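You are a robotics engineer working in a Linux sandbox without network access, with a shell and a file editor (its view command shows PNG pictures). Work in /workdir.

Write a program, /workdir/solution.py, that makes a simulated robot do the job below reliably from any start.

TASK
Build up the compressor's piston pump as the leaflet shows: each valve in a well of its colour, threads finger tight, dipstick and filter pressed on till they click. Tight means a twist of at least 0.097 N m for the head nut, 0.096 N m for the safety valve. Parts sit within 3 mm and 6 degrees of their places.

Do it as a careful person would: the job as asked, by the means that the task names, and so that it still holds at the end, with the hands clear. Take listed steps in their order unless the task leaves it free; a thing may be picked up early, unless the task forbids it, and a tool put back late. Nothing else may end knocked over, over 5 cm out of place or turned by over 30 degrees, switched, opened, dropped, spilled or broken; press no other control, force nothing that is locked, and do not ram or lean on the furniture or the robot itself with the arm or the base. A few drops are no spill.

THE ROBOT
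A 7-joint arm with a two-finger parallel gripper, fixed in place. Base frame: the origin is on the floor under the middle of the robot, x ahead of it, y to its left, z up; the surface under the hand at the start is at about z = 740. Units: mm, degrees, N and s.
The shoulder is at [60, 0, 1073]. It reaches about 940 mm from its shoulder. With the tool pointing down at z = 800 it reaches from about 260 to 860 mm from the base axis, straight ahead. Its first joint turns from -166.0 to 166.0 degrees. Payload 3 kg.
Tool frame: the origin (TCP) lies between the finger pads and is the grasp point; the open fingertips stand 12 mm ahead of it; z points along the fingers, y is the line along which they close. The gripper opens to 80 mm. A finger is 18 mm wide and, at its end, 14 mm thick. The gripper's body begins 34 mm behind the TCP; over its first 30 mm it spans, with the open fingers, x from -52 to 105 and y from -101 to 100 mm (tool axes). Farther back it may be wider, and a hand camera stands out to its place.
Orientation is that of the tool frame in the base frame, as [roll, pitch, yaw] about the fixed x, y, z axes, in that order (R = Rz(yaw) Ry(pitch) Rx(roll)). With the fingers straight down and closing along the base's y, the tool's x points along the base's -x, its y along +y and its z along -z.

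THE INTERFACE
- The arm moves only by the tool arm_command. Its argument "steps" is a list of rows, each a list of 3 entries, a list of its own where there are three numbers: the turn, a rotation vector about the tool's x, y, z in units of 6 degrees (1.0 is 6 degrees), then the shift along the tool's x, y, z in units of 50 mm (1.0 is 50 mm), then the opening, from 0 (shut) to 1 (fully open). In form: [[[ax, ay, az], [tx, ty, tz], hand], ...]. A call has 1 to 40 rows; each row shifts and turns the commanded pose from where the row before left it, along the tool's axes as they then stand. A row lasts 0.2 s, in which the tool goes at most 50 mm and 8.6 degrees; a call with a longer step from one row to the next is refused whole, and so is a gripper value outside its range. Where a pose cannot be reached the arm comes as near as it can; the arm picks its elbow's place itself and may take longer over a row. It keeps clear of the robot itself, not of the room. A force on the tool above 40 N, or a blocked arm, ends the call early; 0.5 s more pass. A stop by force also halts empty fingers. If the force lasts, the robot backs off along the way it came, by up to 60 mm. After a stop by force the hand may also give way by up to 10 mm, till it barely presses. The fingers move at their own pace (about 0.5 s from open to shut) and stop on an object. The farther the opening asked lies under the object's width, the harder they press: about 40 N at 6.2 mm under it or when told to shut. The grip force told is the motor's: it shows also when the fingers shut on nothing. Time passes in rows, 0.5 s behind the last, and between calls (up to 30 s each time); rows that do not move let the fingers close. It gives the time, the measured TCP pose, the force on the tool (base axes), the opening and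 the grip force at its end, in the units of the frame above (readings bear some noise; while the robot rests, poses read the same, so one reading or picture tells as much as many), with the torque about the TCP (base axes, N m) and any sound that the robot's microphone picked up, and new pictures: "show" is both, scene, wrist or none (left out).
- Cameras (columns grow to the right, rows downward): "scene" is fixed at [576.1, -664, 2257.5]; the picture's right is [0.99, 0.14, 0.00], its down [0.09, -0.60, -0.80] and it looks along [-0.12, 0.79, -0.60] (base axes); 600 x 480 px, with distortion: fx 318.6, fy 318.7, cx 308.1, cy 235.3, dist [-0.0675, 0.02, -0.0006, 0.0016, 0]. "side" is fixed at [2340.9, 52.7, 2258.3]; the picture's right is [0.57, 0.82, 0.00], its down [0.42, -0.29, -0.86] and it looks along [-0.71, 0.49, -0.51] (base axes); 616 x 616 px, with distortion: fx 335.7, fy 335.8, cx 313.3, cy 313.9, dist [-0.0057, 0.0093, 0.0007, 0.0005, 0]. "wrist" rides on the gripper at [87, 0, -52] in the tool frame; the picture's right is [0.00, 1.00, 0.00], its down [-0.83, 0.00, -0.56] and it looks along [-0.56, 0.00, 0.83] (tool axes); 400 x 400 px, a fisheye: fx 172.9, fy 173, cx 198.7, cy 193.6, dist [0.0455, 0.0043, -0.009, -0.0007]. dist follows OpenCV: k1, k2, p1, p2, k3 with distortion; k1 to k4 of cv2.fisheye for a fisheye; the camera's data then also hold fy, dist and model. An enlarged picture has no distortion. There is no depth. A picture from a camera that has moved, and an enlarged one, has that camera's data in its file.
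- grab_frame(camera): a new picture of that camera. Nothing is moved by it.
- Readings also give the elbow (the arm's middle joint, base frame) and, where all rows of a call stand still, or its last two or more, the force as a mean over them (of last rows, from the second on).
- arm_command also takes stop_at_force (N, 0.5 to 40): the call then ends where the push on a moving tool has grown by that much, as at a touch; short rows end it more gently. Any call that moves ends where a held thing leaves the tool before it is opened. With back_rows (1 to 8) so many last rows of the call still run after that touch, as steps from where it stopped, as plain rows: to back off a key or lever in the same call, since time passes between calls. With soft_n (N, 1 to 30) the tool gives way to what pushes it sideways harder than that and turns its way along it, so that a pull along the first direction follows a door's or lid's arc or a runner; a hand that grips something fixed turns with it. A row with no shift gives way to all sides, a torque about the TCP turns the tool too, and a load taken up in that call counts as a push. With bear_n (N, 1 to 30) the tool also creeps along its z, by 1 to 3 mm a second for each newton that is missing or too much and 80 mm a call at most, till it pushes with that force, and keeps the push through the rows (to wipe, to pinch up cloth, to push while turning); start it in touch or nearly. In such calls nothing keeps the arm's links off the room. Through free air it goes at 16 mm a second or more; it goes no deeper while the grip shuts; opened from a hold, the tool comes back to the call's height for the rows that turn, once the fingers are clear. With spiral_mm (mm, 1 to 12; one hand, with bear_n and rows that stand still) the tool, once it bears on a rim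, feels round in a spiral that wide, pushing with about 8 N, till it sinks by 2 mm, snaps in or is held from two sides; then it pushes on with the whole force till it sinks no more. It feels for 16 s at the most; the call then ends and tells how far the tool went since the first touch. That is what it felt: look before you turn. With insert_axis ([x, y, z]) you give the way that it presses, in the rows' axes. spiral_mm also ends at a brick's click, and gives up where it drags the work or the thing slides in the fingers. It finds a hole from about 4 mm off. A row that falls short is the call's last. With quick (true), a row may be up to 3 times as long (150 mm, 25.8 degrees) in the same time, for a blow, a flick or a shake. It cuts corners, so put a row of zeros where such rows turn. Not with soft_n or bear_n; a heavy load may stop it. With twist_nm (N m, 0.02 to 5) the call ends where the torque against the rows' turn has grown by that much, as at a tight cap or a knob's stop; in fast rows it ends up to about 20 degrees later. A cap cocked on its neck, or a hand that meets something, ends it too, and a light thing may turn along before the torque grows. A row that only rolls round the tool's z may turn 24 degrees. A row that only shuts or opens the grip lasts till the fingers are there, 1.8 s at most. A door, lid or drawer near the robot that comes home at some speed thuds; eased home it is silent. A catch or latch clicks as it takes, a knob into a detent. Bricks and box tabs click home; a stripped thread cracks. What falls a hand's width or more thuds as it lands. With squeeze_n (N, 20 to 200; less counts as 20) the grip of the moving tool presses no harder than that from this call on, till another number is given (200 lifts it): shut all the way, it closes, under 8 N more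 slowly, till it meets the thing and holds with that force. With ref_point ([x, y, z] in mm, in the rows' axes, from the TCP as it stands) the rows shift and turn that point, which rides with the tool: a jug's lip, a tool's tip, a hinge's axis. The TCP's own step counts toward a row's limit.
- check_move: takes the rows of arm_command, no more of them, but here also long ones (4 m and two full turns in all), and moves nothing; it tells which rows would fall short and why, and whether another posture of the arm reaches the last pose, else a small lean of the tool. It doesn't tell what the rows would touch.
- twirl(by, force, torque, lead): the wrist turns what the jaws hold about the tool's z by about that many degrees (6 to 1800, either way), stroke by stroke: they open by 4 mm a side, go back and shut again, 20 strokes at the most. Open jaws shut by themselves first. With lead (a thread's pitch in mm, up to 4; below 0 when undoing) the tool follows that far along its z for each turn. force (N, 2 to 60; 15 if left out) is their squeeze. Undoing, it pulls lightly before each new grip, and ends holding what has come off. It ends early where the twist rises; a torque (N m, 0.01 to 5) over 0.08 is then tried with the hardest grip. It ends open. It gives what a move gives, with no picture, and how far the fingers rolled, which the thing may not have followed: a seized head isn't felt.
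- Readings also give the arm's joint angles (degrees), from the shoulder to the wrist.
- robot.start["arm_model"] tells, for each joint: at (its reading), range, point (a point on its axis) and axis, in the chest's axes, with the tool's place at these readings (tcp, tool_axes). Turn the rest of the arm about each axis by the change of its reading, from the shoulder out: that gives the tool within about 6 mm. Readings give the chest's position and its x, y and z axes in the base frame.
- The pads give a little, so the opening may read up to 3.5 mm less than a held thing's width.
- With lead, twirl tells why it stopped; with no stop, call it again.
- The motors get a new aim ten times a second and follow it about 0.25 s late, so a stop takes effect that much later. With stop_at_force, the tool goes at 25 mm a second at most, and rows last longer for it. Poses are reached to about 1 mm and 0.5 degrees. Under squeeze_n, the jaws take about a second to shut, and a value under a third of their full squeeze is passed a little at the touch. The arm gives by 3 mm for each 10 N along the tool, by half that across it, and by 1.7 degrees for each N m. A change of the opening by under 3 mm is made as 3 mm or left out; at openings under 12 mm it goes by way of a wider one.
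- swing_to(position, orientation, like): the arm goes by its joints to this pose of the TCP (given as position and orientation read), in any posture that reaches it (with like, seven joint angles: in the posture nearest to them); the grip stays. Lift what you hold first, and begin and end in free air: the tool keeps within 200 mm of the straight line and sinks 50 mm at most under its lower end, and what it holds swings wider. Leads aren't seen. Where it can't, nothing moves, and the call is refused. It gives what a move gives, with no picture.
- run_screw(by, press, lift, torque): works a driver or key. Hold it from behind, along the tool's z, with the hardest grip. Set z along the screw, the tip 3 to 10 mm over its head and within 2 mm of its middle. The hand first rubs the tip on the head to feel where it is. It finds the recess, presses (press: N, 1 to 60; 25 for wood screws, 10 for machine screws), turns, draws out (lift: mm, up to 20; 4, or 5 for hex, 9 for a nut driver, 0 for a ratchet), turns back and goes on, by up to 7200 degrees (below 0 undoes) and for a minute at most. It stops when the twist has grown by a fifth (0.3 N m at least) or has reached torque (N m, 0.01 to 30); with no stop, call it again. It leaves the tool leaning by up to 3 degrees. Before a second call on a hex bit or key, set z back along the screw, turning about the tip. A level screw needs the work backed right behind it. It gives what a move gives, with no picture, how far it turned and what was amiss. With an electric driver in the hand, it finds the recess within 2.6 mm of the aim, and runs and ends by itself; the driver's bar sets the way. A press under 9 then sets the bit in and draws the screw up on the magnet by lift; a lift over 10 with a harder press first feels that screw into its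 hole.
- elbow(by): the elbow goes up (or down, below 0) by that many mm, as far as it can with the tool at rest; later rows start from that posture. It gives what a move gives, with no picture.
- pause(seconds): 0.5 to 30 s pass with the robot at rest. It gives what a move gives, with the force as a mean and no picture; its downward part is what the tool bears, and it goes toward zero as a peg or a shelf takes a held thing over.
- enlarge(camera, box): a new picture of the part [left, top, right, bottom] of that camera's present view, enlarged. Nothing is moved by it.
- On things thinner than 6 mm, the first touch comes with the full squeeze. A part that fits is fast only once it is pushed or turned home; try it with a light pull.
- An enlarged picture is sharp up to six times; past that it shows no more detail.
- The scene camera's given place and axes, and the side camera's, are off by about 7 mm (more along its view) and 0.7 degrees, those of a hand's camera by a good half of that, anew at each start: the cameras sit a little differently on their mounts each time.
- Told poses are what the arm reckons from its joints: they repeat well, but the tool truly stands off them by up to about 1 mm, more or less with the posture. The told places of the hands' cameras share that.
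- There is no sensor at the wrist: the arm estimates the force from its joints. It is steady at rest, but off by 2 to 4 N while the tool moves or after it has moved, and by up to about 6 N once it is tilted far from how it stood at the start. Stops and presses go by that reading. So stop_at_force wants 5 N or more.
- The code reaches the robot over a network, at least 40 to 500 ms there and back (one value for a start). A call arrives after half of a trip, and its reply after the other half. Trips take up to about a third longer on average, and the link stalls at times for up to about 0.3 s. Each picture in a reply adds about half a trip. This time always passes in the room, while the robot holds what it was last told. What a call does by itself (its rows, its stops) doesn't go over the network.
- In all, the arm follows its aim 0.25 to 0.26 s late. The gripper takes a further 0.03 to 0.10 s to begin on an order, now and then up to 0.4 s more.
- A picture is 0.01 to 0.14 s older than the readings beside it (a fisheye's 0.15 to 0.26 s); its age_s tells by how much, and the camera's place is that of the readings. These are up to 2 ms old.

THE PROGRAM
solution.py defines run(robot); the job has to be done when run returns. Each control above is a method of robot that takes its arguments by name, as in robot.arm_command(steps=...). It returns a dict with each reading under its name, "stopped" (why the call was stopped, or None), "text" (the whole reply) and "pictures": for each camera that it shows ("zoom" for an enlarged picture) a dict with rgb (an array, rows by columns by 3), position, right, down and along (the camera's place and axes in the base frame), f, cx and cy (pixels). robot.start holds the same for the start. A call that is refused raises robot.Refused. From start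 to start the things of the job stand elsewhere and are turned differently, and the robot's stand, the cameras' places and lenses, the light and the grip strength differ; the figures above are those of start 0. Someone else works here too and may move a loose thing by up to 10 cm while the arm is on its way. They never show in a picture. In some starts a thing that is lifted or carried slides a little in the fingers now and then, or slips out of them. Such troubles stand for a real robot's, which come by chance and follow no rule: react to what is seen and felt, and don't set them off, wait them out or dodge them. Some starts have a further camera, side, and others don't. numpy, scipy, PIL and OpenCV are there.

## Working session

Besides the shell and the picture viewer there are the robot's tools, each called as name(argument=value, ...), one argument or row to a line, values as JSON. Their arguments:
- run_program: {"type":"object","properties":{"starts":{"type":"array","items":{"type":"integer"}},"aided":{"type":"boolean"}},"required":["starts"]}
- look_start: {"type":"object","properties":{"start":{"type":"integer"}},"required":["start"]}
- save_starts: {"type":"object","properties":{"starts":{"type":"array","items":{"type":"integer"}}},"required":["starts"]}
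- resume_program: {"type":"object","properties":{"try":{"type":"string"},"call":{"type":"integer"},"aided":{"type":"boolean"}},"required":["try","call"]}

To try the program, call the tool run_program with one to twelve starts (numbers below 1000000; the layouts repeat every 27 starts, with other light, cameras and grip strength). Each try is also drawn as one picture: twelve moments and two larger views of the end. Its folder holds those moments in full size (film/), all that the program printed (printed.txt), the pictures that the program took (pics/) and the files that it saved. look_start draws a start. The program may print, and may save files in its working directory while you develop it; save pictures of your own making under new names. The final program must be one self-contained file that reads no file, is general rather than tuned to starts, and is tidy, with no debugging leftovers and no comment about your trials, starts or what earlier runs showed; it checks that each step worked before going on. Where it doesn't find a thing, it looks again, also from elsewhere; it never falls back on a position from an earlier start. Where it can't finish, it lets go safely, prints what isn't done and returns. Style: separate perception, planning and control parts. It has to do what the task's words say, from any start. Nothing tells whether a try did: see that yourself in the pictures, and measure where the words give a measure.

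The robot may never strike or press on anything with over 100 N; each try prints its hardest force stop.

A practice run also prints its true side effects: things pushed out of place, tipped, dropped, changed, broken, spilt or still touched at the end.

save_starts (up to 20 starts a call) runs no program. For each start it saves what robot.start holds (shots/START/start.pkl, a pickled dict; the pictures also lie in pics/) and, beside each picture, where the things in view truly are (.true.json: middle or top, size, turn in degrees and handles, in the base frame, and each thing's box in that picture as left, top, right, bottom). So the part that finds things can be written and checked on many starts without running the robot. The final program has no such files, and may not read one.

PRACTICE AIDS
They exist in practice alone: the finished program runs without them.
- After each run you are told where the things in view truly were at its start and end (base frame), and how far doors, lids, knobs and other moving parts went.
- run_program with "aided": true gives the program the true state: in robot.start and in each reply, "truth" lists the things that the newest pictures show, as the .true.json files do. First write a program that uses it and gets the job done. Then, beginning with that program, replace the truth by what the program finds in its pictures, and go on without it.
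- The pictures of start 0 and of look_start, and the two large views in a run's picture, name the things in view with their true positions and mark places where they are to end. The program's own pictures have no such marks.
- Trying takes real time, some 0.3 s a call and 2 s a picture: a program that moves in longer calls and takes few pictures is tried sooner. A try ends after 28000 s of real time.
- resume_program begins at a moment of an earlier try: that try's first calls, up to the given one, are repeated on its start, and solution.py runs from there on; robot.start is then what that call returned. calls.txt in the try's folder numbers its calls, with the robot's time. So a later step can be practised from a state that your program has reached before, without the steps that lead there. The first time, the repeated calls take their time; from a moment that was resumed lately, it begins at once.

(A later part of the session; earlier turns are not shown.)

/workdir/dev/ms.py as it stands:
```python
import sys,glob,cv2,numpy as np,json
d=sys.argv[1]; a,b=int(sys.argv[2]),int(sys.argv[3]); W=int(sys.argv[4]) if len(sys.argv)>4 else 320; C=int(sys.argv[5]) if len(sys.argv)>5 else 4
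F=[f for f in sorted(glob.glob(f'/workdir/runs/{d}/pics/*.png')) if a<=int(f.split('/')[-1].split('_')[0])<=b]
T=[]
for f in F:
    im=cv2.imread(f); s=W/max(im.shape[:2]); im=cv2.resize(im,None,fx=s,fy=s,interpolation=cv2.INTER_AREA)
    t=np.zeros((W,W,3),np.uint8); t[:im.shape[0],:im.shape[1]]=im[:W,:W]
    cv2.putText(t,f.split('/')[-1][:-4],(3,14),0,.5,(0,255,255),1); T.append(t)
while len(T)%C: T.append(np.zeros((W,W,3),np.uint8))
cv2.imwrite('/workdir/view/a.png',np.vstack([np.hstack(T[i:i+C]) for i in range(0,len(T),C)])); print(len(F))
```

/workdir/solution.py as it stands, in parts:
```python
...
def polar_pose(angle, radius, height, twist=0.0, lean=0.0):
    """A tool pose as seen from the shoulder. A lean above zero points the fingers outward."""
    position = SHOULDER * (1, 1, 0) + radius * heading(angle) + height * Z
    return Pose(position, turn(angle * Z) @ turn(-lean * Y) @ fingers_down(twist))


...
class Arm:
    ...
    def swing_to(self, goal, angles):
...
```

```bash
cd /workdir && cat src/e_planning.py
```

```text
# ======================================================================================
# Planning
# ======================================================================================

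ALOFT = 1035.0  # the tool travels at this height, over everything on the bench,
ALOFT_RADIUS = 700.0  # and no farther than this from the shoulder
SCREW_LIFT = 2.2  # a screwed part is turned this much higher up than it is taken
SEATED = 2.0  # a part that is no farther over its seat than this sits in it
EASY_TWIST = 45.0  # the middle of the wrist's range, as a twist against the arm's bearing


def radius_of(point):
    return np.hypot(*(point - SHOULDER)[:2])


def polar_pose(angle, radius, height, twist=0.0, lean=0.0):
    """A tool pose as seen from the shoulder. A lean above zero points the fingers outward."""
    position = SHOULDER * (1, 1, 0) + radius * heading(angle) + height * Z
    return Pose(position, turn(angle * Z) @ turn(-lean * Y) @ fingers_down(twist))


def twist_of(tool):
    """How far the hand is turned about its fingers, against the arm's bearing."""
    upright = turn(swing(tool.R[:, 2], -Z)) @ tool.R
    return wrap(bearing(-upright[:, 0]) - bearing(tool.p - SHOULDER) - EASY_TWIST) + EASY_TWIST


def poses_between(start, goal, spacing=15.0, degrees=8.0):
    """Poses on the straight way to a goal, with the hand turning the way that the wrist can."""
    ends = np.array([np.r_[tool.p, swing(-Z, tool.R[:, 2]), bearing(tool.p - SHOULDER) + twist_of(tool)]
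                     for tool in (start, goal)])
    change = ends[1] - ends[0]
    count = max(np.hypot(*change[:2]) / spacing, np.linalg.norm(change[3:]) / degrees)
    return [Pose(row[:3], turn(row[3:6]) @ fingers_down(row[6]))
            for row in np.linspace(*ends, int(count) + 2)]


class Kinematics:
    """The arm's chain of joints, and its postures with the elbow up."""

    MARGIN = 6.0
    LEAST_BEND = 32.0  # an elbow that is straighter than this follows badly

    def __init__(self, start):
        model = start["arm_model"]
        chest = Pose(start["chest position"], np.array(start["chest axes"]).T)
        self.zero, self.range = np.array(model["at"]), np.array(model["range"], float)
        self.range += (self.MARGIN, -self.MARGIN)
        self.range[3, 0] = self.LEAST_BEND
        self.points, self.axes = chest @ model["point"], np.array(model["axis"]) @ chest.R.T
        self.tool = chest @ Pose(model["tcp"], np.array(model["tool_axes"]).T)

    def chain(self, angles):
        """The joints' points and axes, and the tool's pose, at these angles."""
        moved, points, axes = Pose(), [], []
        for point, axis, change in zip(self.points, self.axes, np.radians(angles - self.zero)):
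            points.append(moved @ point)
            axes.append(moved.R @ axis)
            rotation = cv2.Rodrigues(axis * change)[0]
            moved = moved @ Pose(point - rotation @ point, rotation)
        return np.array(points), np.array(axes), moved @ self.tool

    def posture(self, tool):
        """The joint angles for a tool pose, or None where it is out of easy reach."""
        angles = np.array([bearing(tool.p - SHOULDER), 20, 0, 100, 0, 60, -twist_of(tool)])
        free = [0, 1, 3, 4, 5, 6]
        for _ in range(25):
            points, axes, reached = self.chain(angles)
            miss = np.r_[(tool.p - reached.p) / 300, cv2.Rodrigues(tool.R @ reached.R.T)[0][:, 0]]
            if np.abs(miss).max() < 1e-3:
                within = (angles >= self.range[:, 0]) & (angles <= self.range[:, 1])
                return angles if within.all() else None
            slopes = np.c_[np.cross(axes, reached.p - points) / 300, axes][free]
            step = np.degrees(np.linalg.solve(slopes @ slopes.T + 1e-4 * np.eye(6), slopes @ miss))
            angles[free] += step / max(1.0, np.abs(step).max() / 20)
        return None

    def wrist_skin(self, angles):
        """Points all over the wrist and the forearm."""
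        points, axes, _ = self.chain(angles)
        along = axes[4] * np.sign(axes[4] @ (points[3] - points[5]))
        return Pose(points[5], np.c_[along, np.cross(axes[5], along), axes[5]]) @ WRIST_SKIN

    def is_smooth(self, way):
        """Whether the arm can follow these poses without its wrist flipping over."""
        postures = [angles for angles in map(self.posture, way) if angles is not None]
        return np.all(np.abs(np.diff(postures, axis=0)) < 20)

    def ascent(self, tool, start=None):
        """The way from a pose up to where the arm may swing, and the posture there, or None.

        Where the posture at the start is given, the wrist does not flip over on that way.
        """
        straight = (tool.shifted(max(0.0, z - tool.p[2]) * Z) for z in (970, 930, 890))
        clear = next((pose for pose in straight if self.posture(pose) is not None), None)
        inward = -heading(bearing(tool.p - SHOULDER))
        for shift in (0, 40, -40, 80, -80, -120, 130, -170) if clear else ():
            shift += max(0.0, radius_of(tool.p) - ALOFT_RADIUS)
            above = tool.shifted(shift * inward + max(0.0, ALOFT - tool.p[2]) * Z)
            angles = self.posture(above)
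            if angles is not None and (start is None or np.abs(angles - start).max() < 80):
                return clear, above, angles
        return None


@dataclass(eq=False)
class Grasp:
    """The tool's pose in a part's frame, the part's width there, and what speaks against it."""
    pose: Pose
    width: float
    cost: float
    floor: float  # the fingertips stay this far over the part's lowest point
    roll: float  # the hand comes in tipped sideways by this much
    skew: float  # the part turns by this much as the jaws shut on it,
    rake: float  # and one finger draws it this far to the middle

    @property
    def opening(self):
        return self.width + 11 + 2 * abs(self.rake)

    def settled(self, part):
        """The pose that a part takes as the jaws shut."""
        return part.pose @ Pose.level((0, 0, 0), self.skew) @ Pose(self.rake * Y)

    def at(self, part):
        """The tool's pose on a part."""
        tool, reach = self.settled(part) @ self.pose @ Pose(axes=turn(self.roll * X)), self.opening / 2 + 14
        tips = tool @ dots((-9, 9), (-reach, reach), FINGERTIP)
        return tool.shifted(max(0.0, part.bottom + self.floor - tips[:, 2].min()) * Z)

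    def hold(self, part):
        """The part's pose in the tool's frame once the jaws have shut."""
        lift = (self.settled(part) @ self.pose).inverse() @ self.at(part).p
        return (self.pose @ Pose(lift * (1, 0, 1))).inverse()


def grasps(height, width, leans=(0,), shifts=(0,), rolls=(0,), skews=(0,), rakes=(0,), floors=(1.5,),
           azimuths=(0,), cost=0):
    """All grasps with these leans, shifts, rolls, skews and rakes, each either way."""
    signed = [sorted({sign * value for value in values for sign in (1, -1)})
              for values in (leans, shifts, rolls, skews, rakes)]
    found = []
    for lean, shift, roll, skew, rake, floor, azimuth in itertools.product(*signed, floors, azimuths):
        pose = Pose((shift, 0, height), fingers_down(azimuth) @ turn(lean * Y))
        oddness = (8 * abs(shift) / width + abs(roll) / 8 + abs(skew) / 8 + 2 * abs(rake) ** 0.5
                   + 2 * floors.index(floor))
        found.append(Grasp(pose, width, cost + oddness, floor, roll, skew, rake))
    return found


def slab_grasps(height, *args, **options):
    return grasps(height, 56, *args, azimuths=(0, 180), **options)


def by_its_ends(length, tilt=90):
    """The grasps of a part that lies at this tilt in which the jaws shut along its axis."""
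    return [Grasp(Pose(length / 2 * Z, fingers_down(0) @ turn(side * Y) @ turn(spin * Z) @ turn(lean * Y)),
                  length, cost=0, floor=1.5, roll=0, skew=0, rake=0)
            for side, spin, lean in itertools.product((tilt, -tilt), (90, -90), range(-30, 31, 15))]


def at_arms_length(height, width, shift):
    """The grasps with the very fingertips, leaning and tipped, for a part that is hard to reach."""
    return [grasp for grasp in grasps(height, width, range(24, 46, 3), (shift,), (0, 8, 15), cost=4)
            if grasp.pose.p[0] * grasp.pose.R[0, 2] < 0]


def side_on(choices):
    """The grasps in which the hand camera does not look along the part's axis."""
    return [grasp for grasp in choices if abs(unit(grasp.pose @ CAMERA[0].pose.p - grasp.pose.p)[2]) < 0.88]


@dataclass(eq=False)
class Step:
    """One part and how it is fitted. Heights count from its seat."""
    kind: Kind
    seat: tuple  # in the pump's frame
    entry: float  # the height at which the part may first touch
    rest: float  # the height to which it is lowered
    fitting: list  # the grasps with which it can be fitted
    spare: list  # the grasps with which it can be moved to a better place, or set upright
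    squeeze: float = 40.0
    gap: float = 5.0  # how far each finger opens when it lets go
    sinks: float = 2.0  # if it catches no higher than this over its rest, it slides home when let go
    finish: str = "lay"  # or "press" or "screw"
    turns: int = 0  # the length of its thread
    twist: float = 0.0  # what counts as tight, in N m

    @property
    def spin(self):
        """How far the part may be turned in its seat before it looks the same again."""
        return {360: 1, 60: 30, ROUND: 0}[self.kind.period]

    def height_in(self, seat, pose):
        """How high a part with this pose is over its seat, or infinity if it is aside or askew."""
        off = seat.inverse() @ pose
        is_turned = self.kind.period == 360 and abs(off.yaw) > 4
        return np.inf if np.hypot(*off.p[:2]) > 2.2 or off.tilt > 4.5 or is_turned else abs(off.p[2])


def leaflet_steps():
    """The leaflet's steps in their order."""
    slight, steep, any_lean = range(0, 50, 5), range(36, 145, 9), range(0, 181, 6)
    gasket = [*slab_grasps(7, (0, 10, 20, 30), (0, 10, 20), (0, 4), floors=(-6,)),
              *slab_grasps(0, (33,), (0, 8), (0, 5, 10, 15), floors=(0,), cost=4),
              *slab_grasps(0, (0, 20), (0, 8), floors=(0,), cost=16)]
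    astray = gasket + slab_grasps(7, slight, (0, 25, 50), floors=(-6, 0), cost=16)
    dipstick = [*grasps(20, 14, steep), *grasps(2, 20, steep, floors=(2, 7.5), cost=2),
                *grasps(-23, 3.7, steep, floors=(3,), cost=5)]
    valve = [*grasps(8, 19, any_lean, (0, 3), floors=(1.5, 7.5, 9)),
             *grasps(8, 19, any_lean, (0, 3), rakes=(14, 24)), *by_its_ends(15, 101)]
    nut = [*grasps(6, 13, any_lean, (0, 3), skews=(0, 15, 30)),
           *grasps(6, 13, range(0, 25, 3), (0, 3), skews=(0, 15, 30), rakes=(15, 27)), *by_its_ends(10)]
    by_its_bosses = grasps(37.5, 63, range(60, 121, 6), (2.5,), azimuths=(90, 270), cost=3)
    head = [*slab_grasps(25, range(0, 181, 8), (0, 15, 30), (0, 5, 10)),
            *[grasp for grasp in by_its_bosses if grasp.pose.p[0] > 0]]
    return [
        Step(COPPER_KIND, (0, 0, 0), STUD_TOP, 8, gasket, astray, squeeze=20),
        Step(DIPSTICK_KIND, OIL_HOLE, 36, 1.5, side_on(grasps(22, 14, (50, 57, 64, 85, 90, 95))),
             side_on(dipstick), squeeze=200, finish="press"),
        Step(PLATE_KIND, (0, 0, 1.5), STUD_TOP - 1.5, 0, slab_grasps(14, (0, 12)),
             slab_grasps(8, any_lean, (0, 20, 38, 52), (0, 4), rakes=(0, 6), floors=(1.5, 4)), sinks=6),
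        *[Step(VALVE_KINDS["blue" if y > 0 else "red"], (x, y, 5.5), 6, 0, grasps(19.5, 17), valve,
               gap=2, sinks=6.5)
          for x, y in WELLS],
        Step(MINT_KIND, (0, 0, 11.5), STUD_TOP - 11.5, 8, gasket, astray, squeeze=20),
        Step(HEAD_KIND, (0, 0, 13), STUD_TOP - 13, 0, slab_grasps(25) + slab_grasps(27, (12,)),
             head, squeeze=200, sinks=4),
        *[Step(NUT_KIND, (x, y, 39), STUD_TOP - 39, 8.2, grasps(13.5, 13), nut, gap=2.75,
               finish="screw", turns=6, twist=0.097)
          for x, y in STUDS],
        Step(SAFETY_KIND, (BOSS, 0, 44), 8.2, 3.6,
             [*grasps(24, 17, range(0, 36, 7), rolls=(0, 7), skews=(0, 15), floors=(12,)),
              *grasps(21, 17, range(45, 91, 9), skews=(30,), cost=2)],
             grasps(17, 17, steep, skews=(30,)) + grasps(31, 13, any_lean, skews=(0, 30), cost=3),
             gap=3, finish="screw", turns=3, twist=0.096),
        Step(BASE_KIND, (SPIGOT, 0, 55), 12.2, 1.5, grasps(23.5, 19), grasps(6, 49, any_lean),
             squeeze=200, finish="press"),
        Step(ELEMENT_KIND, (SPIGOT, 0, 60.3), 12.7, 0, grasps(22, 36),
             grasps(13, 36, any_lean, floors=(1.5, 8)) + by_its_ends(22) + at_arms_length(19, 36, 8), squeeze=20),
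        Step(COVER_KIND, (SPIGOT, 0, 60.3), 22, 1.5, grasps(20, 50),
             grasps(15, 50, any_lean, floors=(1.5, 8)), squeeze=200, finish="press")]


@dataclass
class Plan:
    """A part is taken as if it had the pose source, for its seat at the pose target or to be put down."""
    grasp: Grasp
    source: Pose
    target: Pose = None


@dataclass
class Nudge:
    """The shut fingers go from the pose tool by a shift, beside a part or bearing on it."""
    tool: Pose
    shift: np.ndarray
    bears: bool


def slide(part, point, shift):
    """The stages by which a part slides and turns on the level as one of its points is moved."""
    inertia, stages = np.sum(np.ptp(part.corners(), axis=0)[:2] ** 2) / 12, [part]
    for share in (0, 0.25, 0.5, 0.75):
        pivot = point + share * shift
        lever = (pivot - stages[-1].middle) * (1, 1, 0)
        yaw = np.degrees(np.cross(lever, shift / 4)[2] / (inertia + lever @ lever))
        stages.append(Body(part.shape, Pose.level(pivot + shift / 4, yaw) @ stages[-1].pose.shifted(-pivot)))
    return stages[1:]


def alike(pose, period):
    """The poses in which a thing with this period is the same as in this one."""
    return [pose @ Pose.level((0, 0, 0), yaw) for yaw in np.arange(0, 360, period or 15)]


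def best_of(rated):
    """Of pairs of a rating (or None) and a choice, the one that is rated best, or two Nones."""
    return max((pair for pair in rated if pair[0] is not None), key=lambda pair: pair[0],
               default=(None, None))


def release(kind, hold, opening):
    """How best to let go of a part so held, on the bench: a cost, the hand's lean and the part's drop.

    A part that has fallen over is turned as far upright as the hand can lean, and tips the rest.
    """
    leans = np.arange(-90, 91, 1.5)
    ups = (fingers_down(0) @ turn(np.outer(leans, Y)))[:, 2]
    skin = hand_skin(opening)[::3]
    lowest = (skin @ ups.T - np.where(skin[:, 2:] > -7, 0.5, 5)).min(0)
    drops = np.maximum((hold @ kind.shape.skin(3) @ ups.T).min(0) - lowest, 0)
    tilts = np.degrees(np.arccos(np.clip(ups @ hold.R[:, 2], -1, 1)))
    rests = np.array([look.resting.tilt for look in kind.looks])
    goal = rests.max() if kind.lies else 0
    results = goal if kind.lies else rests[np.abs(tilts[:, None] + 15 - rests).argmin(1)]
    results = np.where(tilts > kind.brink, 180, results)
< truncated lines 300-354 >
...(0, 0, 0), bearing(side @ pose.R) - 90), 180 * is_lying
        guises = [Body(part.shape, guise) for guise in alike(pose, period)]
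        verticals, found = np.array([guise.pose.R[2] for guise in guises]), []
        for grasp in choices:
            ups = verticals @ turn(grasp.skew * Z) @ grasp.pose.R @ turn(grasp.roll * X)
            slant = 0.06 if grasp.floor == 0 else 0.15 if grasp.skew else 0.4
            suits = (ups[:, 2] < -0.4) & (np.abs(ups[:, 1]) < slant)
            if suits.any():
                lean = np.degrees(np.arccos(min(1.0, -ups[suits, 2].mean())))
                roll = np.degrees(np.arcsin(np.abs(ups[suits, 1]).mean()))
                found.append((grasp.cost + lean / 4 + roll / 2, grasp, list(itertools.compress(guises, suits))))
        return found

    def taking(self, part, grasp, guises):
        """The rating of the best of these turns of a part for a grasp, and that one."""
        def rate(guise):
            tool = grasp.at(guise)
            shutting = (tool @ hand_skin(width) for width in np.arange(grasp.opening - 20, grasp.width, -20))
            if (part.room(tool @ hand_skin(grasp.opening), 2) < 0.5
                    or any(self.scene.room(points, 1, part) < 0 for points in shutting)):
                return None
            return self.rate_for_work(tool, grasp.opening, part)
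        return best_of((rate(guise), guise) for guise in guises)

    def stroke(self, step, seat):
        """Where the hand begins its strokes on a screwed part, and how far it can roll in each."""
        grasp = step.fitting[0]
        tools = [seat @ Pose(grasp.pose.p + SCREW_LIFT * Z, fingers_down(-angle))
                 for angle in range(0, 360, 10)]
        ratings = np.array([self.rate(tool, grasp.width + 2 * step.gap, least=0.2) or 0 for tool in tools])
        return best_of((rating + span / 30 if rating > 0 else None, (tool, span))
                       for first, tool in enumerate(tools) for span in (60, 120, 180, 240)
                       for rating in [np.roll(ratings, -first)[:span // 10 + 1].min()])[1]

    def seating(self, step, seat, part, width, hold):
        """The rating of the best of the poses that a part so held may have in its seat, and that one."""
        poses = alike(seat, 360 if step.kind.period == 360 else 6 if step.gap < 3 else 15)
        if step.finish == "screw" and hold.R[2, 2] < -0.995:
            stroke = self.stroke(step, seat)
            poses = [Pose(seat.p, turn((stroke[0] @ hold).yaw * Z))] if stroke else poses

        def rate(tool):
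            rating = self.rate_for_work(tool.shifted(step.rest * Z), width + 2 * step.gap, part, 0.2, np.inf)
            return rating if rating and self.kinematics.ascent(tool.shifted((step.entry + 55) * Z)) else None
        return best_of((rate(pose @ hold.inverse()), pose) for pose in poses)

    def fitting(self, part, step, seat):
        """The best plan to take a part from where it is straight to its seat, or None."""
        best, plan = -np.inf, None
        for cost, grasp, guises in sorted(self.ways(part, step.fitting), key=lambda way: way[0]):
            taken, guise = self.taking(part, grasp, guises) if best < self.BEST - cost else (None, None)
            if taken is not None and best < taken - cost:
                seated, target = self.seating(step, seat, part, grasp.width, grasp.hold(guise))
                if seated is not None and best < min(taken, seated + 6) - cost:
                    best, plan = min(taken, seated + 6) - cost, Plan(grasp, guise.pose, target)
        return plan

    def moving(self, part, step):
        """The best plan to take a part so that it can be put down in a better way, or None."""
        ways = [(cost + release(part.kind, grasp.hold(guises[0]), grasp.opening)[0], grasp, guises)
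                for cost, grasp, guises in self.ways(part, step.spare)]
        best, plan = -np.inf, None
        for cost, grasp, guises in sorted(ways, key=lambda way: way[0]):
            taken, guise = self.taking(part, grasp, guises) if best < self.BEST - cost else (None, None)
            if taken is not None and best < taken - cost:
                best, plan = taken - cost, Plan(grasp, guise.pose)
        return plan

    def placing(self, part, hold, opening, step, seat):
        """A pose on bare bench for a part so held, if possible one from which it can be fitted."""
        _, lean, drop = release(part.kind, hold, opening)
        spots = np.array([polar_pose(angle, radius, self.scene.level).p
                          for angle in range(-60, 121, 3) for radius in range(470, 701, 25)])
        room = Relief(self.scene, part).room(spots) - 0.6 * part.shape.radius
        merits = (np.minimum(room, 60) + np.minimum(self.scene.pump.distance(spots + 60 * Z), 130) / 3
                  - apart(spots, part.middle) / 20 - 1000 * (room < 10))
        fallback = None
        for _ in range(16):
            spot = spots[np.argmax(merits)]
            merits[apart(spots, spot) < 45] -= 300
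            rated = []
            for azimuth, lift in itertools.product(range(0, 360, 30), (0, 15) if drop > 10 else (0,)):
                body = Body(part.shape, Pose(axes=fingers_down(azimuth) @ turn(lean * Y)) @ hold)
                body.pose = body.pose.shifted(spot + (drop + lift) * Z - (*body.middle[:2], body.bottom))
                if self.scene.room(body.pose @ body.shape.skin(8), 10, part) >= 10:
                    rating = self.rate(body.pose @ hold.inverse(), opening, part, 6)
                    rated += [(rating - lift / 5, body)] if rating else []
            for _, body in sorted(rated, key=lambda pair: -pair[0])[:2]:
                fallback = fallback or body.pose
                if not rests_so(part.kind, body.pose, self.scene.level) or self.fitting(
                        Thing(part.shape, body.pose, part.kind), step, seat):
                    return body.pose
        return fallback

    def escapes(self, part):
        """Points of a part, each with a shift that would take the part to a better place; the best first.

        Parts that are much smaller may be shoved aside.
        """
        scene, skin, found = copy.copy(self.scene), part.shape.skin(8), []
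        scene.loose = [other for other in scene.loose if other.shape.radius > part.shape.radius / 4]
        relief, least = Relief(scene, part), min(scene.room(part.pose @ skin, 1, part), 0) - 2
        sizes = part.shape.high - part.shape.low
        along = part.pose.R[:, np.argmax(sizes)] * sizes.max() * (1, 1, 0)
        shares = (0, 0.35, -0.35) if np.linalg.norm(along) > 40 else (0,)
        for share, angle, length in itertools.product(shares, range(0, 360, 20), (20, 40, 75, 130)):
            point, shift = part.middle + share * along, length * heading(scene.pump.pose.yaw + angle)
            *passed, end = slide(part, point, shift)
            points = end.pose @ skin
            rooms = [scene.room(body.pose @ skin, 30, part) for body in (*passed, end)]
            if min(rooms) > least and relief.room(end.middle[None])[0] > 0:
                far = max(0, apart(points, SHOULDER).min() - 620) + max(0, 450 - radius_of(end.middle))
                merit = rooms[-1] / 2 + scene.room(points + 90 * Z, 110, part) / 2 - far / 3 - 10 * abs(share)
                found.append((merit, point, shift))
        return sorted(found, key=lambda escape: -escape[0])

    def nudging(self, part):
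        """The best way for the shut fingers to move a part that they cannot take, or None.

        They push it from the side where they can, or else bear on its top and draw it along.
        """
        best, nudge, skin, top = -np.inf, None, hand_skin(2)[::3], part.corners()[:, 2].max()
        turns = [(abs(lean) / 5 + abs(roll) / 3, fingers_down(azimuth) @ turn(lean * Y) @ turn(roll * X))
                 for azimuth in self.scene.pump.pose.yaw + np.arange(0, 360, 30)
                 for lean, roll in [*itertools.product((0, -8, -15, -23, -30, -37, -45, 20), [0]),
                                    *itertools.product((0, -12, -24), (20, -20))]]
        styles = [(cost + more, axes, floor, aside)
                  for more, floor, aside in ((0, 1.5, 0), (3, 8.5, 0), (6, 1.5, 7), (15, None, 0))
                  if top > part.bottom + 3 + (floor or -3) for cost, axes in turns]
        for merit, point, shift in self.escapes(part)[:60]:
            for cost, axes, floor, aside in sorted(styles, key=lambda style: style[0]):
                cost += abs(wrap(bearing(axes[:, 1]) - bearing(shift), 90)) / 8 * bool(floor)
                if best >= merit - cost + self.BEST:
                    continue
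                tool = Pose(point + aside * unit(axes[:, 0]), axes) @ Pose(-FINGERTIP * Z)
                tool = tool.shifted((part.bottom + (floor or 0) - (tool @ skin)[:, 2].min()) * Z)
                while part.room(tool @ skin, 4) < (4 if floor else 0.5):
                    tool = tool.shifted(-4 * unit(shift) if floor else 2 * Z)
                rating = self.rate_for_work(tool, 2, part)
                if rating is not None and best < merit - cost + rating and all(
                        self.rate(tool.shifted(share * shift), 2, part) for share in (1, 0.6, 0.3)):
                    best, nudge = merit - cost + rating, Nudge(tool, shift, bears=not floor)
        return nudge

    def awkward(self, steps):
        """The parts, each with its step, that could not go straight to their seats in their turn."""
        scene = copy.copy(self.scene)
        scene.loose, scene.fitted = list(scene.loose), list(scene.fitted)
        ahead, found = Planner(self.kinematics, scene), []
        for step in steps:
            seat = scene.pump.pose @ Pose(step.seat)
            parts = scene.of_kind(step.kind)
            part = next((part for part in parts if ahead.fitting(part, step, seat)), None)
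            if parts and part is None:
                part = parts[0]
                found.append((part, step))
            scene.loose = [other for other in scene.loose if other is not part]
            scene.fitted.append(Thing(step.kind.shape, seat, step.kind))
        return found

    def carrying(self, start, goal, part, hold, width):
        """A way for the hand and what it holds, or None.

        It keeps low up to some point, and from there on high enough for the rest. Of such ways it
        is the one on which a part that slips out would come to the least harm.
        """
        skin = np.vstack([hand_skin(width), hold @ part.shape.skin(4)])
        outline = hold @ part.shape.skin(np.inf)
        tight, wide = Relief(self.scene, part), Relief(self.scene, part, 10)

        def harm(way):
            points = np.array([tool @ outline for tool in way])
            risks = tight.risk(points.reshape(-1, 3)).reshape(len(way), -1).mean(1)
            middles = points.mean(1)
            lengths = np.linalg.norm(np.diff(middles, axis=0), axis=1)
            return lengths @ ((middles[:, 2] - self.scene.level) * (1 + 4 * risks))[1:]

        def climb(tool, height):
            heights = np.linspace(tool.p[2], height, 2 + int(abs(height - tool.p[2]) / 20))
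            return [Pose((*tool.p[:2], z), tool.R) for z in heights[1:-1]]

        def by_way_of(stop, heights_of):
            low, high = poses_between(start, stop), poses_between(stop, goal)
            heights = heights_of(low + high)
            if None in heights:
                return None
            heights = minimum_filter1d(maximum_filter1d(heights, 7), 5)
            rest = np.maximum.accumulate(heights[len(low):][::-1])[::-1]
            low = [Pose((*tool.p[:2], z), tool.R) for tool, z in zip(low, heights)]
            high = [Pose((*tool.p[:2], z), tool.R) for tool, z in zip(high, rest)]
            return [start, *climb(start, heights[0]), *low, *climb(low[-1], rest[0]), *high]

        def roughly(route):
            return [tool.p[2] + wide.depth(tool @ outline) + self.HEADROOM for tool in route]

        def exactly(route):
            return [self.lowest(tool, skin, wide if k else tight) for k, tool in enumerate(route)]

        spots = goal.p + dots(range(-315, 316, 45), range(-315, 316, 45), 0)
        spots = spots[tight.room(spots + goal.R @ outline.mean(0)) > 35]
        stops = [Pose(spot, goal.R) for spot in (goal.p, start.p, *spots)]
        stops.sort(key=lambda stop: harm(by_way_of(stop, roughly)))
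        ways = filter(None, (by_way_of(stop, exactly) for stop in stops[:8] + [goal]))
        return next(filter(self.kinematics.is_smooth, sorted(ways, key=harm)), None)

    def lowest(self, tool, skin, relief):
        """The least height at which the tool and the wrist are clear and in reach here, or None."""
        tool = tool.shifted((relief.depth(tool @ skin) + self.HEADROOM) * Z)
        for _ in range(6):
            angles = self.kinematics.posture(tool)
            lift = 25 if angles is None else relief.depth(self.kinematics.wrist_skin(angles)) + self.HEADROOM
            if lift < 1:
                return tool.p[2]
            tool = tool.shifted(lift * Z)
        return None

    def viewpoint(self, target, mount, twist=0.0):
        """A pose, high up, from which the hand camera looks down on a point of the bench."""
        rated = []
        for azimuth in bearing(target - SHOULDER) + np.arange(-90, 181, 45):
            for lean in (34, 24, 12, 0, -12):
                axes = fingers_down(azimuth) @ turn(lean * Y)
                along, offset = axes @ mount.R[:, 2], axes @ mount.p
                distance = max(390, (ALOFT + offset[2] - target[2]) / -along[2])
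                tool = Pose(target - distance * along - offset, axes)
                if radius_of(tool.p) <= ALOFT_RADIUS:
                    rated.append((lean - abs(wrap(twist_of(tool) - twist)) / 12, tool))
        rated.sort(key=lambda pair: -pair[0])
        return next((tool for _, tool in rated if self.rate(tool, FULL_OPENING, least=10)), None)

    def closeups(self, thing):
        """Up to two poses from which the hand camera sees a thing well, each from another side."""
        points = thing.middle + (thing.corners() - thing.middle) * (1, 1, 0) + 4 * Z
        rated = []
        angle, radius = bearing(thing.middle - SHOULDER), radius_of(thing.middle)
        for twist, height, lean in itertools.product(range(0, 360, 30), (80, 130, 190), (0, 22, -15)):
            tool = polar_pose(angle, radius, thing.middle[2], twist, lean) @ Pose(-height * Z)
            rating = self.rate(tool, FULL_OPENING, least=10)
            if rating:
                hidden = self.scene.covers(points, tool @ LENS, thing)
                rated.append((rating - 30 * hidden.mean() - height / 30 - abs(lean) / 3, tool))
        first = best_of(rated)[1]
        second = best_of((rating + min(tool.angle_to(first), 90) / 5, tool)
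                         for rating, tool in rated if tool.angle_to(first) > 45)[1]
        return [tool for tool in (first, second) if tool]
```

```bash
cd /workdir && cat > dev/probe.py <<'E'


def run(robot):
    def tell(tagname, reply):
        print(tagname, [(t['name'], np.round(t['centre']).tolist(), t.get('tilt')) for t in reply.get('truth') or [] if 'nut' in t['name']])
    print(robot.start['text'][:900])
    tell('start', robot.start)
    for cam in ('scene', 'side', 'wrist'):
        try:
            tell(cam, robot.grab_frame(camera=cam))
        except Exception as e:
            print(cam, e)
    from scipy.spatial.transform import Rotation as Ro
    for ang, rad, z, tw, lean in ((60, 450, 1040, 0, 0), (60, 450, 1040, 170, 0), (90, 500, 1040, 90, 0), (30, 500, 1040, 90, 0), (60, 600, 1040, 170, 20), (80, 650, 1040, 170, 20), (40, 650, 1040, 170, 20), (110, 400, 1100, 90, 0), (0, 400, 1100, 90, 0)):
        p = polar_pose(ang, rad, z, tw, lean)
        try:
            robot.swing_to(position=p.p.tolist(), orientation=Ro.from_matrix(p.R).as_euler('xyz', degrees=True).tolist())
            tell((ang, rad), robot.grab_frame(camera='wrist'))
        except Exception as e:
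            print(ang, rad, e)
E
cat final_v3.py dev/probe.py > solution.py
```

```text
(no output)
```

resume_program(
  try="059_start236",
  call=574,
  aided=true,
)

```text
start 236: the program ran to its end; ended at 1185 s after 21 calls; force stops 0; side effects: none; picture: runs/060_start236/film.png
truly, at the start (base frame, mm): copper gasket middle [63.0, 574.0, 755.0], turned -49.0 degrees; valve plate middle [352.0, 659.0, 745.0], turned 145.0 degrees; delivery valve middle [251.0, 386.0, 747.0], turned 107.0 degrees; delivery valve middle [482.0, 572.0, 747.0], turned -151.0 degrees; intake valve middle [575.0, 66.0, 747.0], turned 123.0 degrees; intake valve middle [640.0, 381.0, 747.0], turned -53.0 degrees; head gasket middle [135.0, 637.0, 755.0], turned -49.0 degrees; cylinder head middle [602.0, 283.0, 767.0], turned 138.0 degrees; pleated element middle [466.0, 273.0, 751.0], turned 33.0 degrees; head nut middle [434.0, 352.0, 745.0], turned -59.0 degrees; head nut middle [330.0, 256.0, 745.0], turned -5.0 degrees; pump dipstick middle [-74.0, 762.0, 750.0], turned 169.0 degrees; safety valve middle [16.0, 764.0, 793.0], turned -31.0 degrees; filter base middle [280.0, 320.0, 749.0], turned -83.0 degrees; filter cover middle [647.0, 143.0, 754.0], turned 152.0 degrees; gasket rest middle [99.0, 606.0, 747.0], turned -49.0 degrees
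truly, at the end (base frame, mm): valve plate middle [353.0, 496.0, 859.0], turned -45.0 degrees; cylinder head middle [354.0, 495.0, 892.0], turned -45.0 degrees; pleated element middle [466.0, 273.0, 751.0], turned 33.0 degrees; head nut middle [380.0, 442.0, 896.0], turned 22.0 degrees; head nut middle [331.0, 545.0, 896.0], turned 73.0 degrees; head nut middle [300.0, 521.0, 896.0], turned 99.0 degrees; pump dipstick middle [422.0, 427.0, 798.0], turned -11.0 degrees; safety valve middle [16.0, 764.0, 793.0], turned -31.0 degrees; filter base middle [280.0, 320.0, 749.0], turned -83.0 degrees; filter cover middle [647.0, 143.0, 754.0], turned 152.0 degrees
clock: 1157.2
position: [205.9, 498.2, 1048.6]
orientation: [-179.9, -34.1, -106.2]
ft_force: [0.3, 0.2, 1.2]
ft_torque: [0.23, 0.23, -0.15]
opening: 80.1
finger_force: 0.1
joint angles: [71.8, 18.2, 2.2, 95.4, -0.6, 100.5, 0.4]
elbow: [112.0, 169.1, 1347.0]
chest position: [-0.2, -0.2, 1073.1]
chest axes: [[1.0, 0.0, 0.0], [0.0, 1.0, 0.0001], [0.0, -0.0001, 1.0]]
start [('head nut', [380.0, 442.0, 896.0], 0), ('head nut', [300.0, 521.0, 896.0], 0)]
scene [('head nut', [380.0, 442.0, 896.0], 0), ('head nut', [300.0, 521.0, 896.0], 0)]
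side []
wrist [('head nut', [380.0, 442.0, 896.0], 0), ('head nut', [300.0, 521.0, 896.0], 0)]
(60, 450) [('head nut', [380.0, 442.0, 896.0], 0), ('head nut', [331.0, 545.0, 896.0], 0), ('head nut', [300.0, 521.0, 896.0], 0)]
(60, 450) [('head nut', [380.0, 442.0, 896.0], 0), ('head nut', [331.0, 545.0, 896.0], 0), ('head nut', [300.0, 521.0, 896.0], 0)]
(90, 500) []
(30, 500) [('head nut', [380.0, 442.0, 896.0], 0), ('head nut', [300.0, 521.0, 896.0], 0)]
(60, 600) [('head nut', [380.0, 442.0, 896.0], 0), ('head nut', [331.0, 545.0, 896.0], 0), ('head nut', [300.0, 521.0, 896.0], 0)]
(80, 650) [('head nut', [380.0, 442.0, 896.0], 0), ('head nut', [331.0, 545.0, 896.0], 0), ('head nut', [300.0, 521.0, 896.0], 0)]
(40, 650) [('head nut', [380.0, 442.0, 896.0], 0), ('head nut', [331.0, 545.0, 896.0], 0)]
(110, 400) []
(0, 400) []
```

```bash
cd /workdir && cp final_v3.py solution.py && md5sum solution.py && python dev/ms.py 060_start236 0 9999 400 4; ls runs/060_start236/pics | head -40; for i in 612 616 620 628; do cat runs/059_start236/pics/${i}_zoom.json | head -c 200; echo; done
```

```text
60e424143b626e0e6dd3f59c9228edf4  solution.py
12
629_scene.json
629_scene.png
630_side.json
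630_side.png
631_wrist.json
631_wrist.png
633_wrist.json
633_wrist.png
635_wrist.json
635_wrist.png
637_wrist.json
637_wrist.png
639_wrist.json
639_wrist.png
641_wrist.json
641_wrist.png
643_wrist.json
643_wrist.png
645_wrist.json
645_wrist.png
647_wrist.json
647_wrist.png
649_wrist.json
649_wrist.png
{"position": [361.2, 582.2, 1017.0], "right": [0.7038, -0.7104, 0.0016], "down": [-0.589, -0.5824, 0.5603], "along": [-0.3972, -0.3952, -0.8283], "f": 1208.2, "cx": 213.6, "cy": 143.1, "age_s": 0.196}
{"position": [239.1, 349.8, 893.7], "right": [-0.907, -0.4212, -0.001], "down": [-0.4201, 0.9044, 0.0747], "along": [-0.0305, 0.0682, -0.9972], "f": 1128.3, "cx": 209.2, "cy": -137.1, "age_s": 0.182}
{"position": [239.3, 349.8, 858.3], "right": [-0.907, -0.4212, -0.0007], "down": [-0.4201, 0.9045, 0.0748], "along": [-0.031, 0.0681, -0.9972], "f": 1013.4, "cx": 211.7, "cy": -286.8, "age_s": 0.175}
{"position": [193.7, 457.5, 1140.5], "right": [-0.96, 0.2801, -0.0015], "down": [0.2801, 0.96, 0.0037], "along": [0.0026, 0.0031, -1.0], "f": 274.6, "cx": 199.1, "cy": 208.8, "age_s": 0.177}
```

View /workdir/view/a.png

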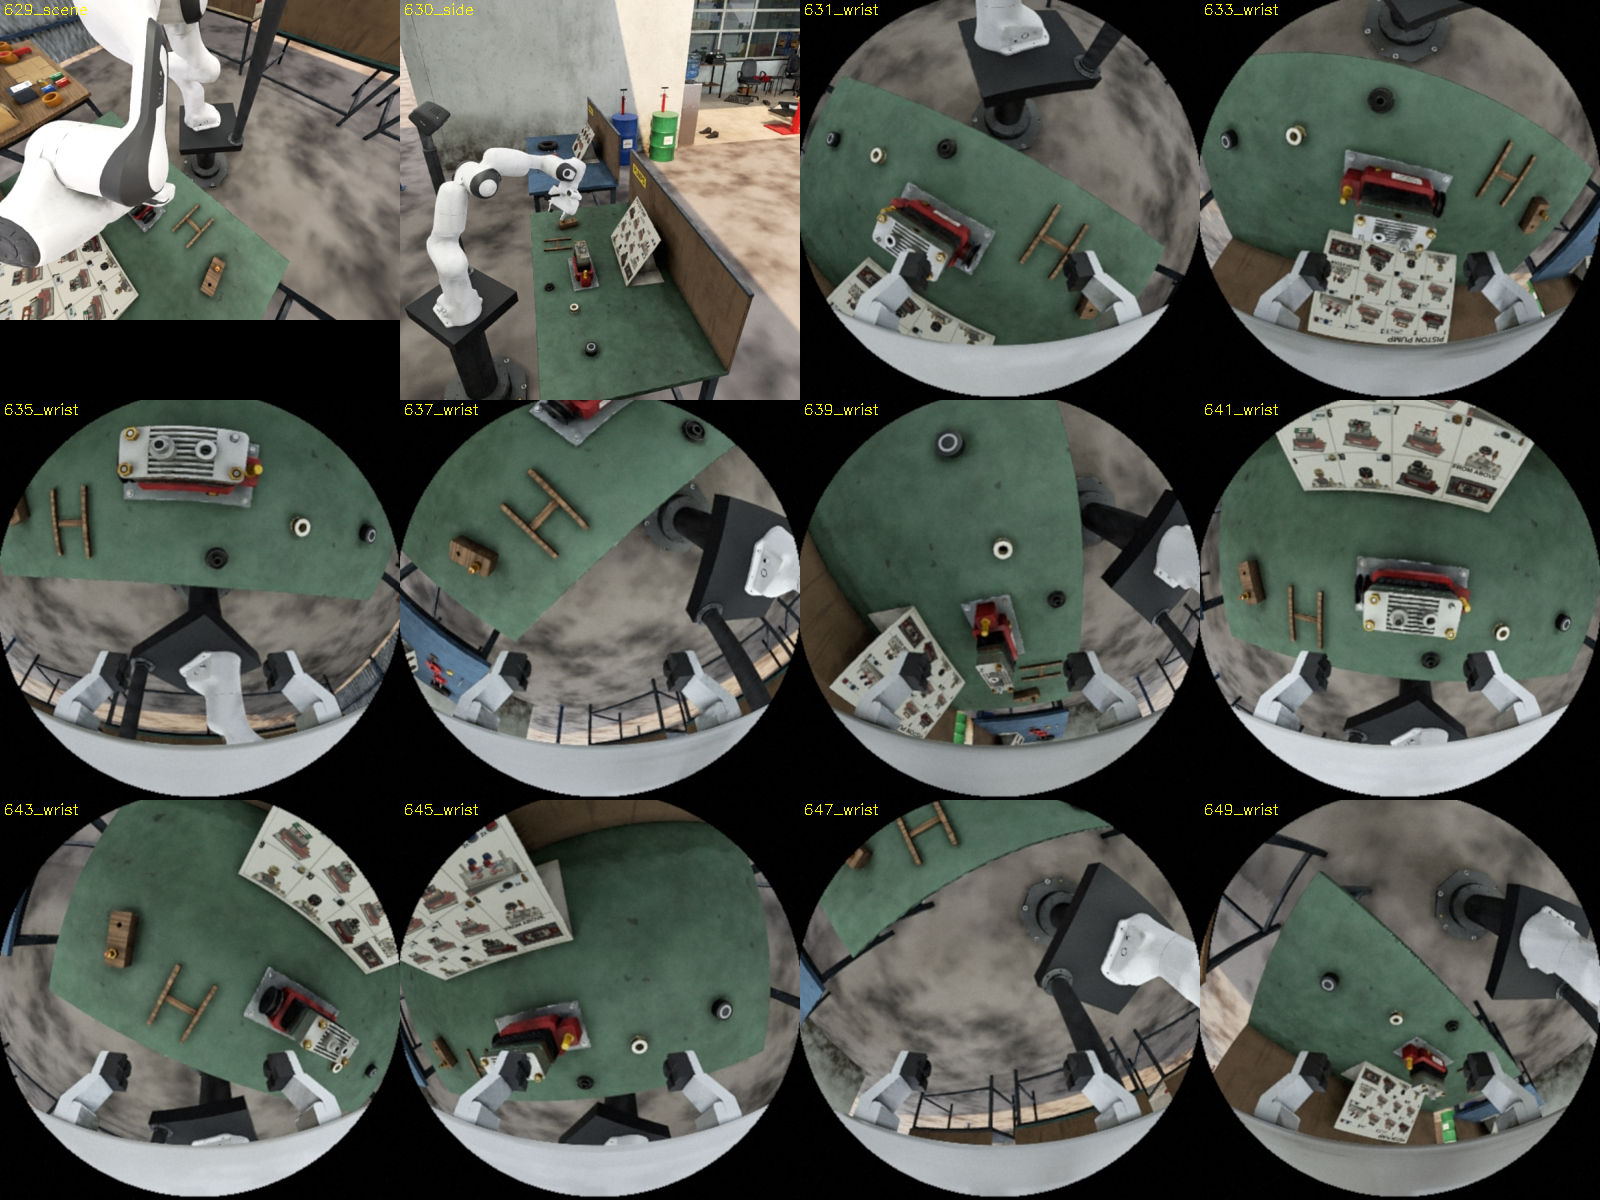

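```bash
cd /workdir && cat > dev/probe.py <<'E'


def run(robot):
    def tell(tagname, reply):
        print(tagname, [(t['name'], np.round(t['centre']).tolist(), t.get('tilt')) for t in reply.get('truth') or [] if 'nut' in t['name'] and t['centre'][2] < 890])
    print(robot.start['text'][:900])
    tell('start', robot.start)
    for k in range(3):
        for cam in ('wrist', 'side'):
            r = robot.grab_frame(camera=cam); tell((cam, r.get('clock'), r.get('heard')), r)
    r = robot.pause(seconds=2); print(r['text'][:600])
    for cam in ('wrist', 'side', 'scene'):
        r = robot.grab_frame(camera=cam); tell((cam, r.get('clock'), r.get('heard')), r)
E
cat final_v3.py dev/probe.py > solution.py
```

```text
(no output)
```

resume_program(
  try="059_start236",
  call=570,
  aided=true,
)

```text
start 236: the program ran to its end; ended at 1152 s after 10 calls; force stops 0; side effects: none; picture: runs/061_start236/film.png
truly, at the start (base frame, mm): copper gasket middle [63.0, 574.0, 755.0], turned -49.0 degrees; valve plate middle [352.0, 659.0, 745.0], turned 145.0 degrees; delivery valve middle [251.0, 386.0, 747.0], turned 107.0 degrees; delivery valve middle [482.0, 572.0, 747.0], turned -151.0 degrees; intake valve middle [575.0, 66.0, 747.0], turned 123.0 degrees; intake valve middle [640.0, 381.0, 747.0], turned -53.0 degrees; head gasket middle [135.0, 637.0, 755.0], turned -49.0 degrees; cylinder head middle [602.0, 283.0, 767.0], turned 138.0 degrees; pleated element middle [466.0, 273.0, 751.0], turned 33.0 degrees; head nut middle [434.0, 352.0, 745.0], turned -59.0 degrees; head nut middle [330.0, 256.0, 745.0], turned -5.0 degrees; pump dipstick middle [-74.0, 762.0, 750.0], turned 169.0 degrees; safety valve middle [16.0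, 764.0, 793.0], turned -31.0 degrees; filter base middle [280.0, 320.0, 749.0], turned -83.0 degrees; filter cover middle [647.0, 143.0, 754.0], turned 152.0 degrees; gasket rest middle [99.0, 606.0, 747.0], turned -49.0 degrees
truly, at the end (base frame, mm): copper gasket middle [354.0, 495.0, 853.0], turned -45.0 degrees; valve plate middle [353.0, 496.0, 859.0], turned -45.0 degrees; head gasket middle [354.0, 495.0, 864.0], turned -45.0 degrees; cylinder head middle [354.0, 495.0, 892.0], turned -45.0 degrees; pleated element middle [466.0, 273.0, 751.0], turned 33.0 degrees; head nut middle [380.0, 442.0, 896.0], turned 22.0 degrees; head nut middle [331.0, 545.0, 896.0], turned 73.0 degrees; head nut middle [300.0, 521.0, 896.0], turned 99.0 degrees; pump dipstick middle [422.0, 427.0, 798.0], turned -11.0 degrees; safety valve middle [16.0, 764.0, 793.0], turned -31.0 degrees; filter base middle [280.0, 320.0, 749.0], turned -83.0 degrees; filter cover middle [647.0, 143.0, 754.0], turned 152.0 degrees; gasket rest middle [99.0, 605.0, 747.0], turned -49.0 degrees; drilled block middle [31.0, 789.0, 760.0], turned -31.0 degrees; leaflet middle [526.0, 744.0, 873.0], turned -48.0 degrees
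clock: 1149.1
position: [191.5, 456.3, 873.3]
orientation: [179.8, 32.8, -60.4]
ft_force: [-0.2, 0.4, -0.6]
ft_torque: [-0.01, -0.01, 0.23]
opening: 0.0
finger_force: 22.3
joint angles: [52.4, 7.8, 21.6, 145.6, 80.2, 20.7, -121.7]
elbow: [108.0, 112.1, 1376.0]
joints allow a turn about the tool's z of: [240.0, -80.0]
chest position: [-0.2, -0.1, 1073.1]
chest axes: [[1.0, 0.0, -0.0001], [0.0, 1.0, 0.0], [0.0001, 0.0, 1.0]]
heard: thud
stopped in row 18: the held thing left the tool; the commanded pose is now the measured one
start []
('wrist', None, None) []
('side', None, None) []
('wrist', None, None) []
('side', None, None) []
('wrist', None, None) []
('side', None, None) []
clock: 1152.1
position: [191.5, 456.3, 873.3]
orientation: [179.8, 32.7, -60.4]
ft_force: [0.3, -0.3, -0.7]
mean force: [0.18, -0.37, -0.73]
ft_torque: [0.0, 0.08, 0.22]
opening: 0.0
finger_force: 22.3
joint angles: [52.4, 7.7, 21.6, 145.6, 80.1, 20.7, -121.6]
elbow: [108.0, 112.1, 1376.0]
chest position: [-0.2, -0.1, 1073.1]
chest axes: [[1.0, 0.0, 0.0], [0.0, 1.0, 0.0], [0.0, 0.0, 1.0]]
('wrist', None, None) []
('side', None, None) []
('scene', None, None) []
```

```bash
cd /workdir && cp final_v3.py solution.py && md5sum solution.py && python dev/ms.py 061_start236 0 9999 500 3
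```

```text
60e424143b626e0e6dd3f59c9228edf4  solution.py
9
```

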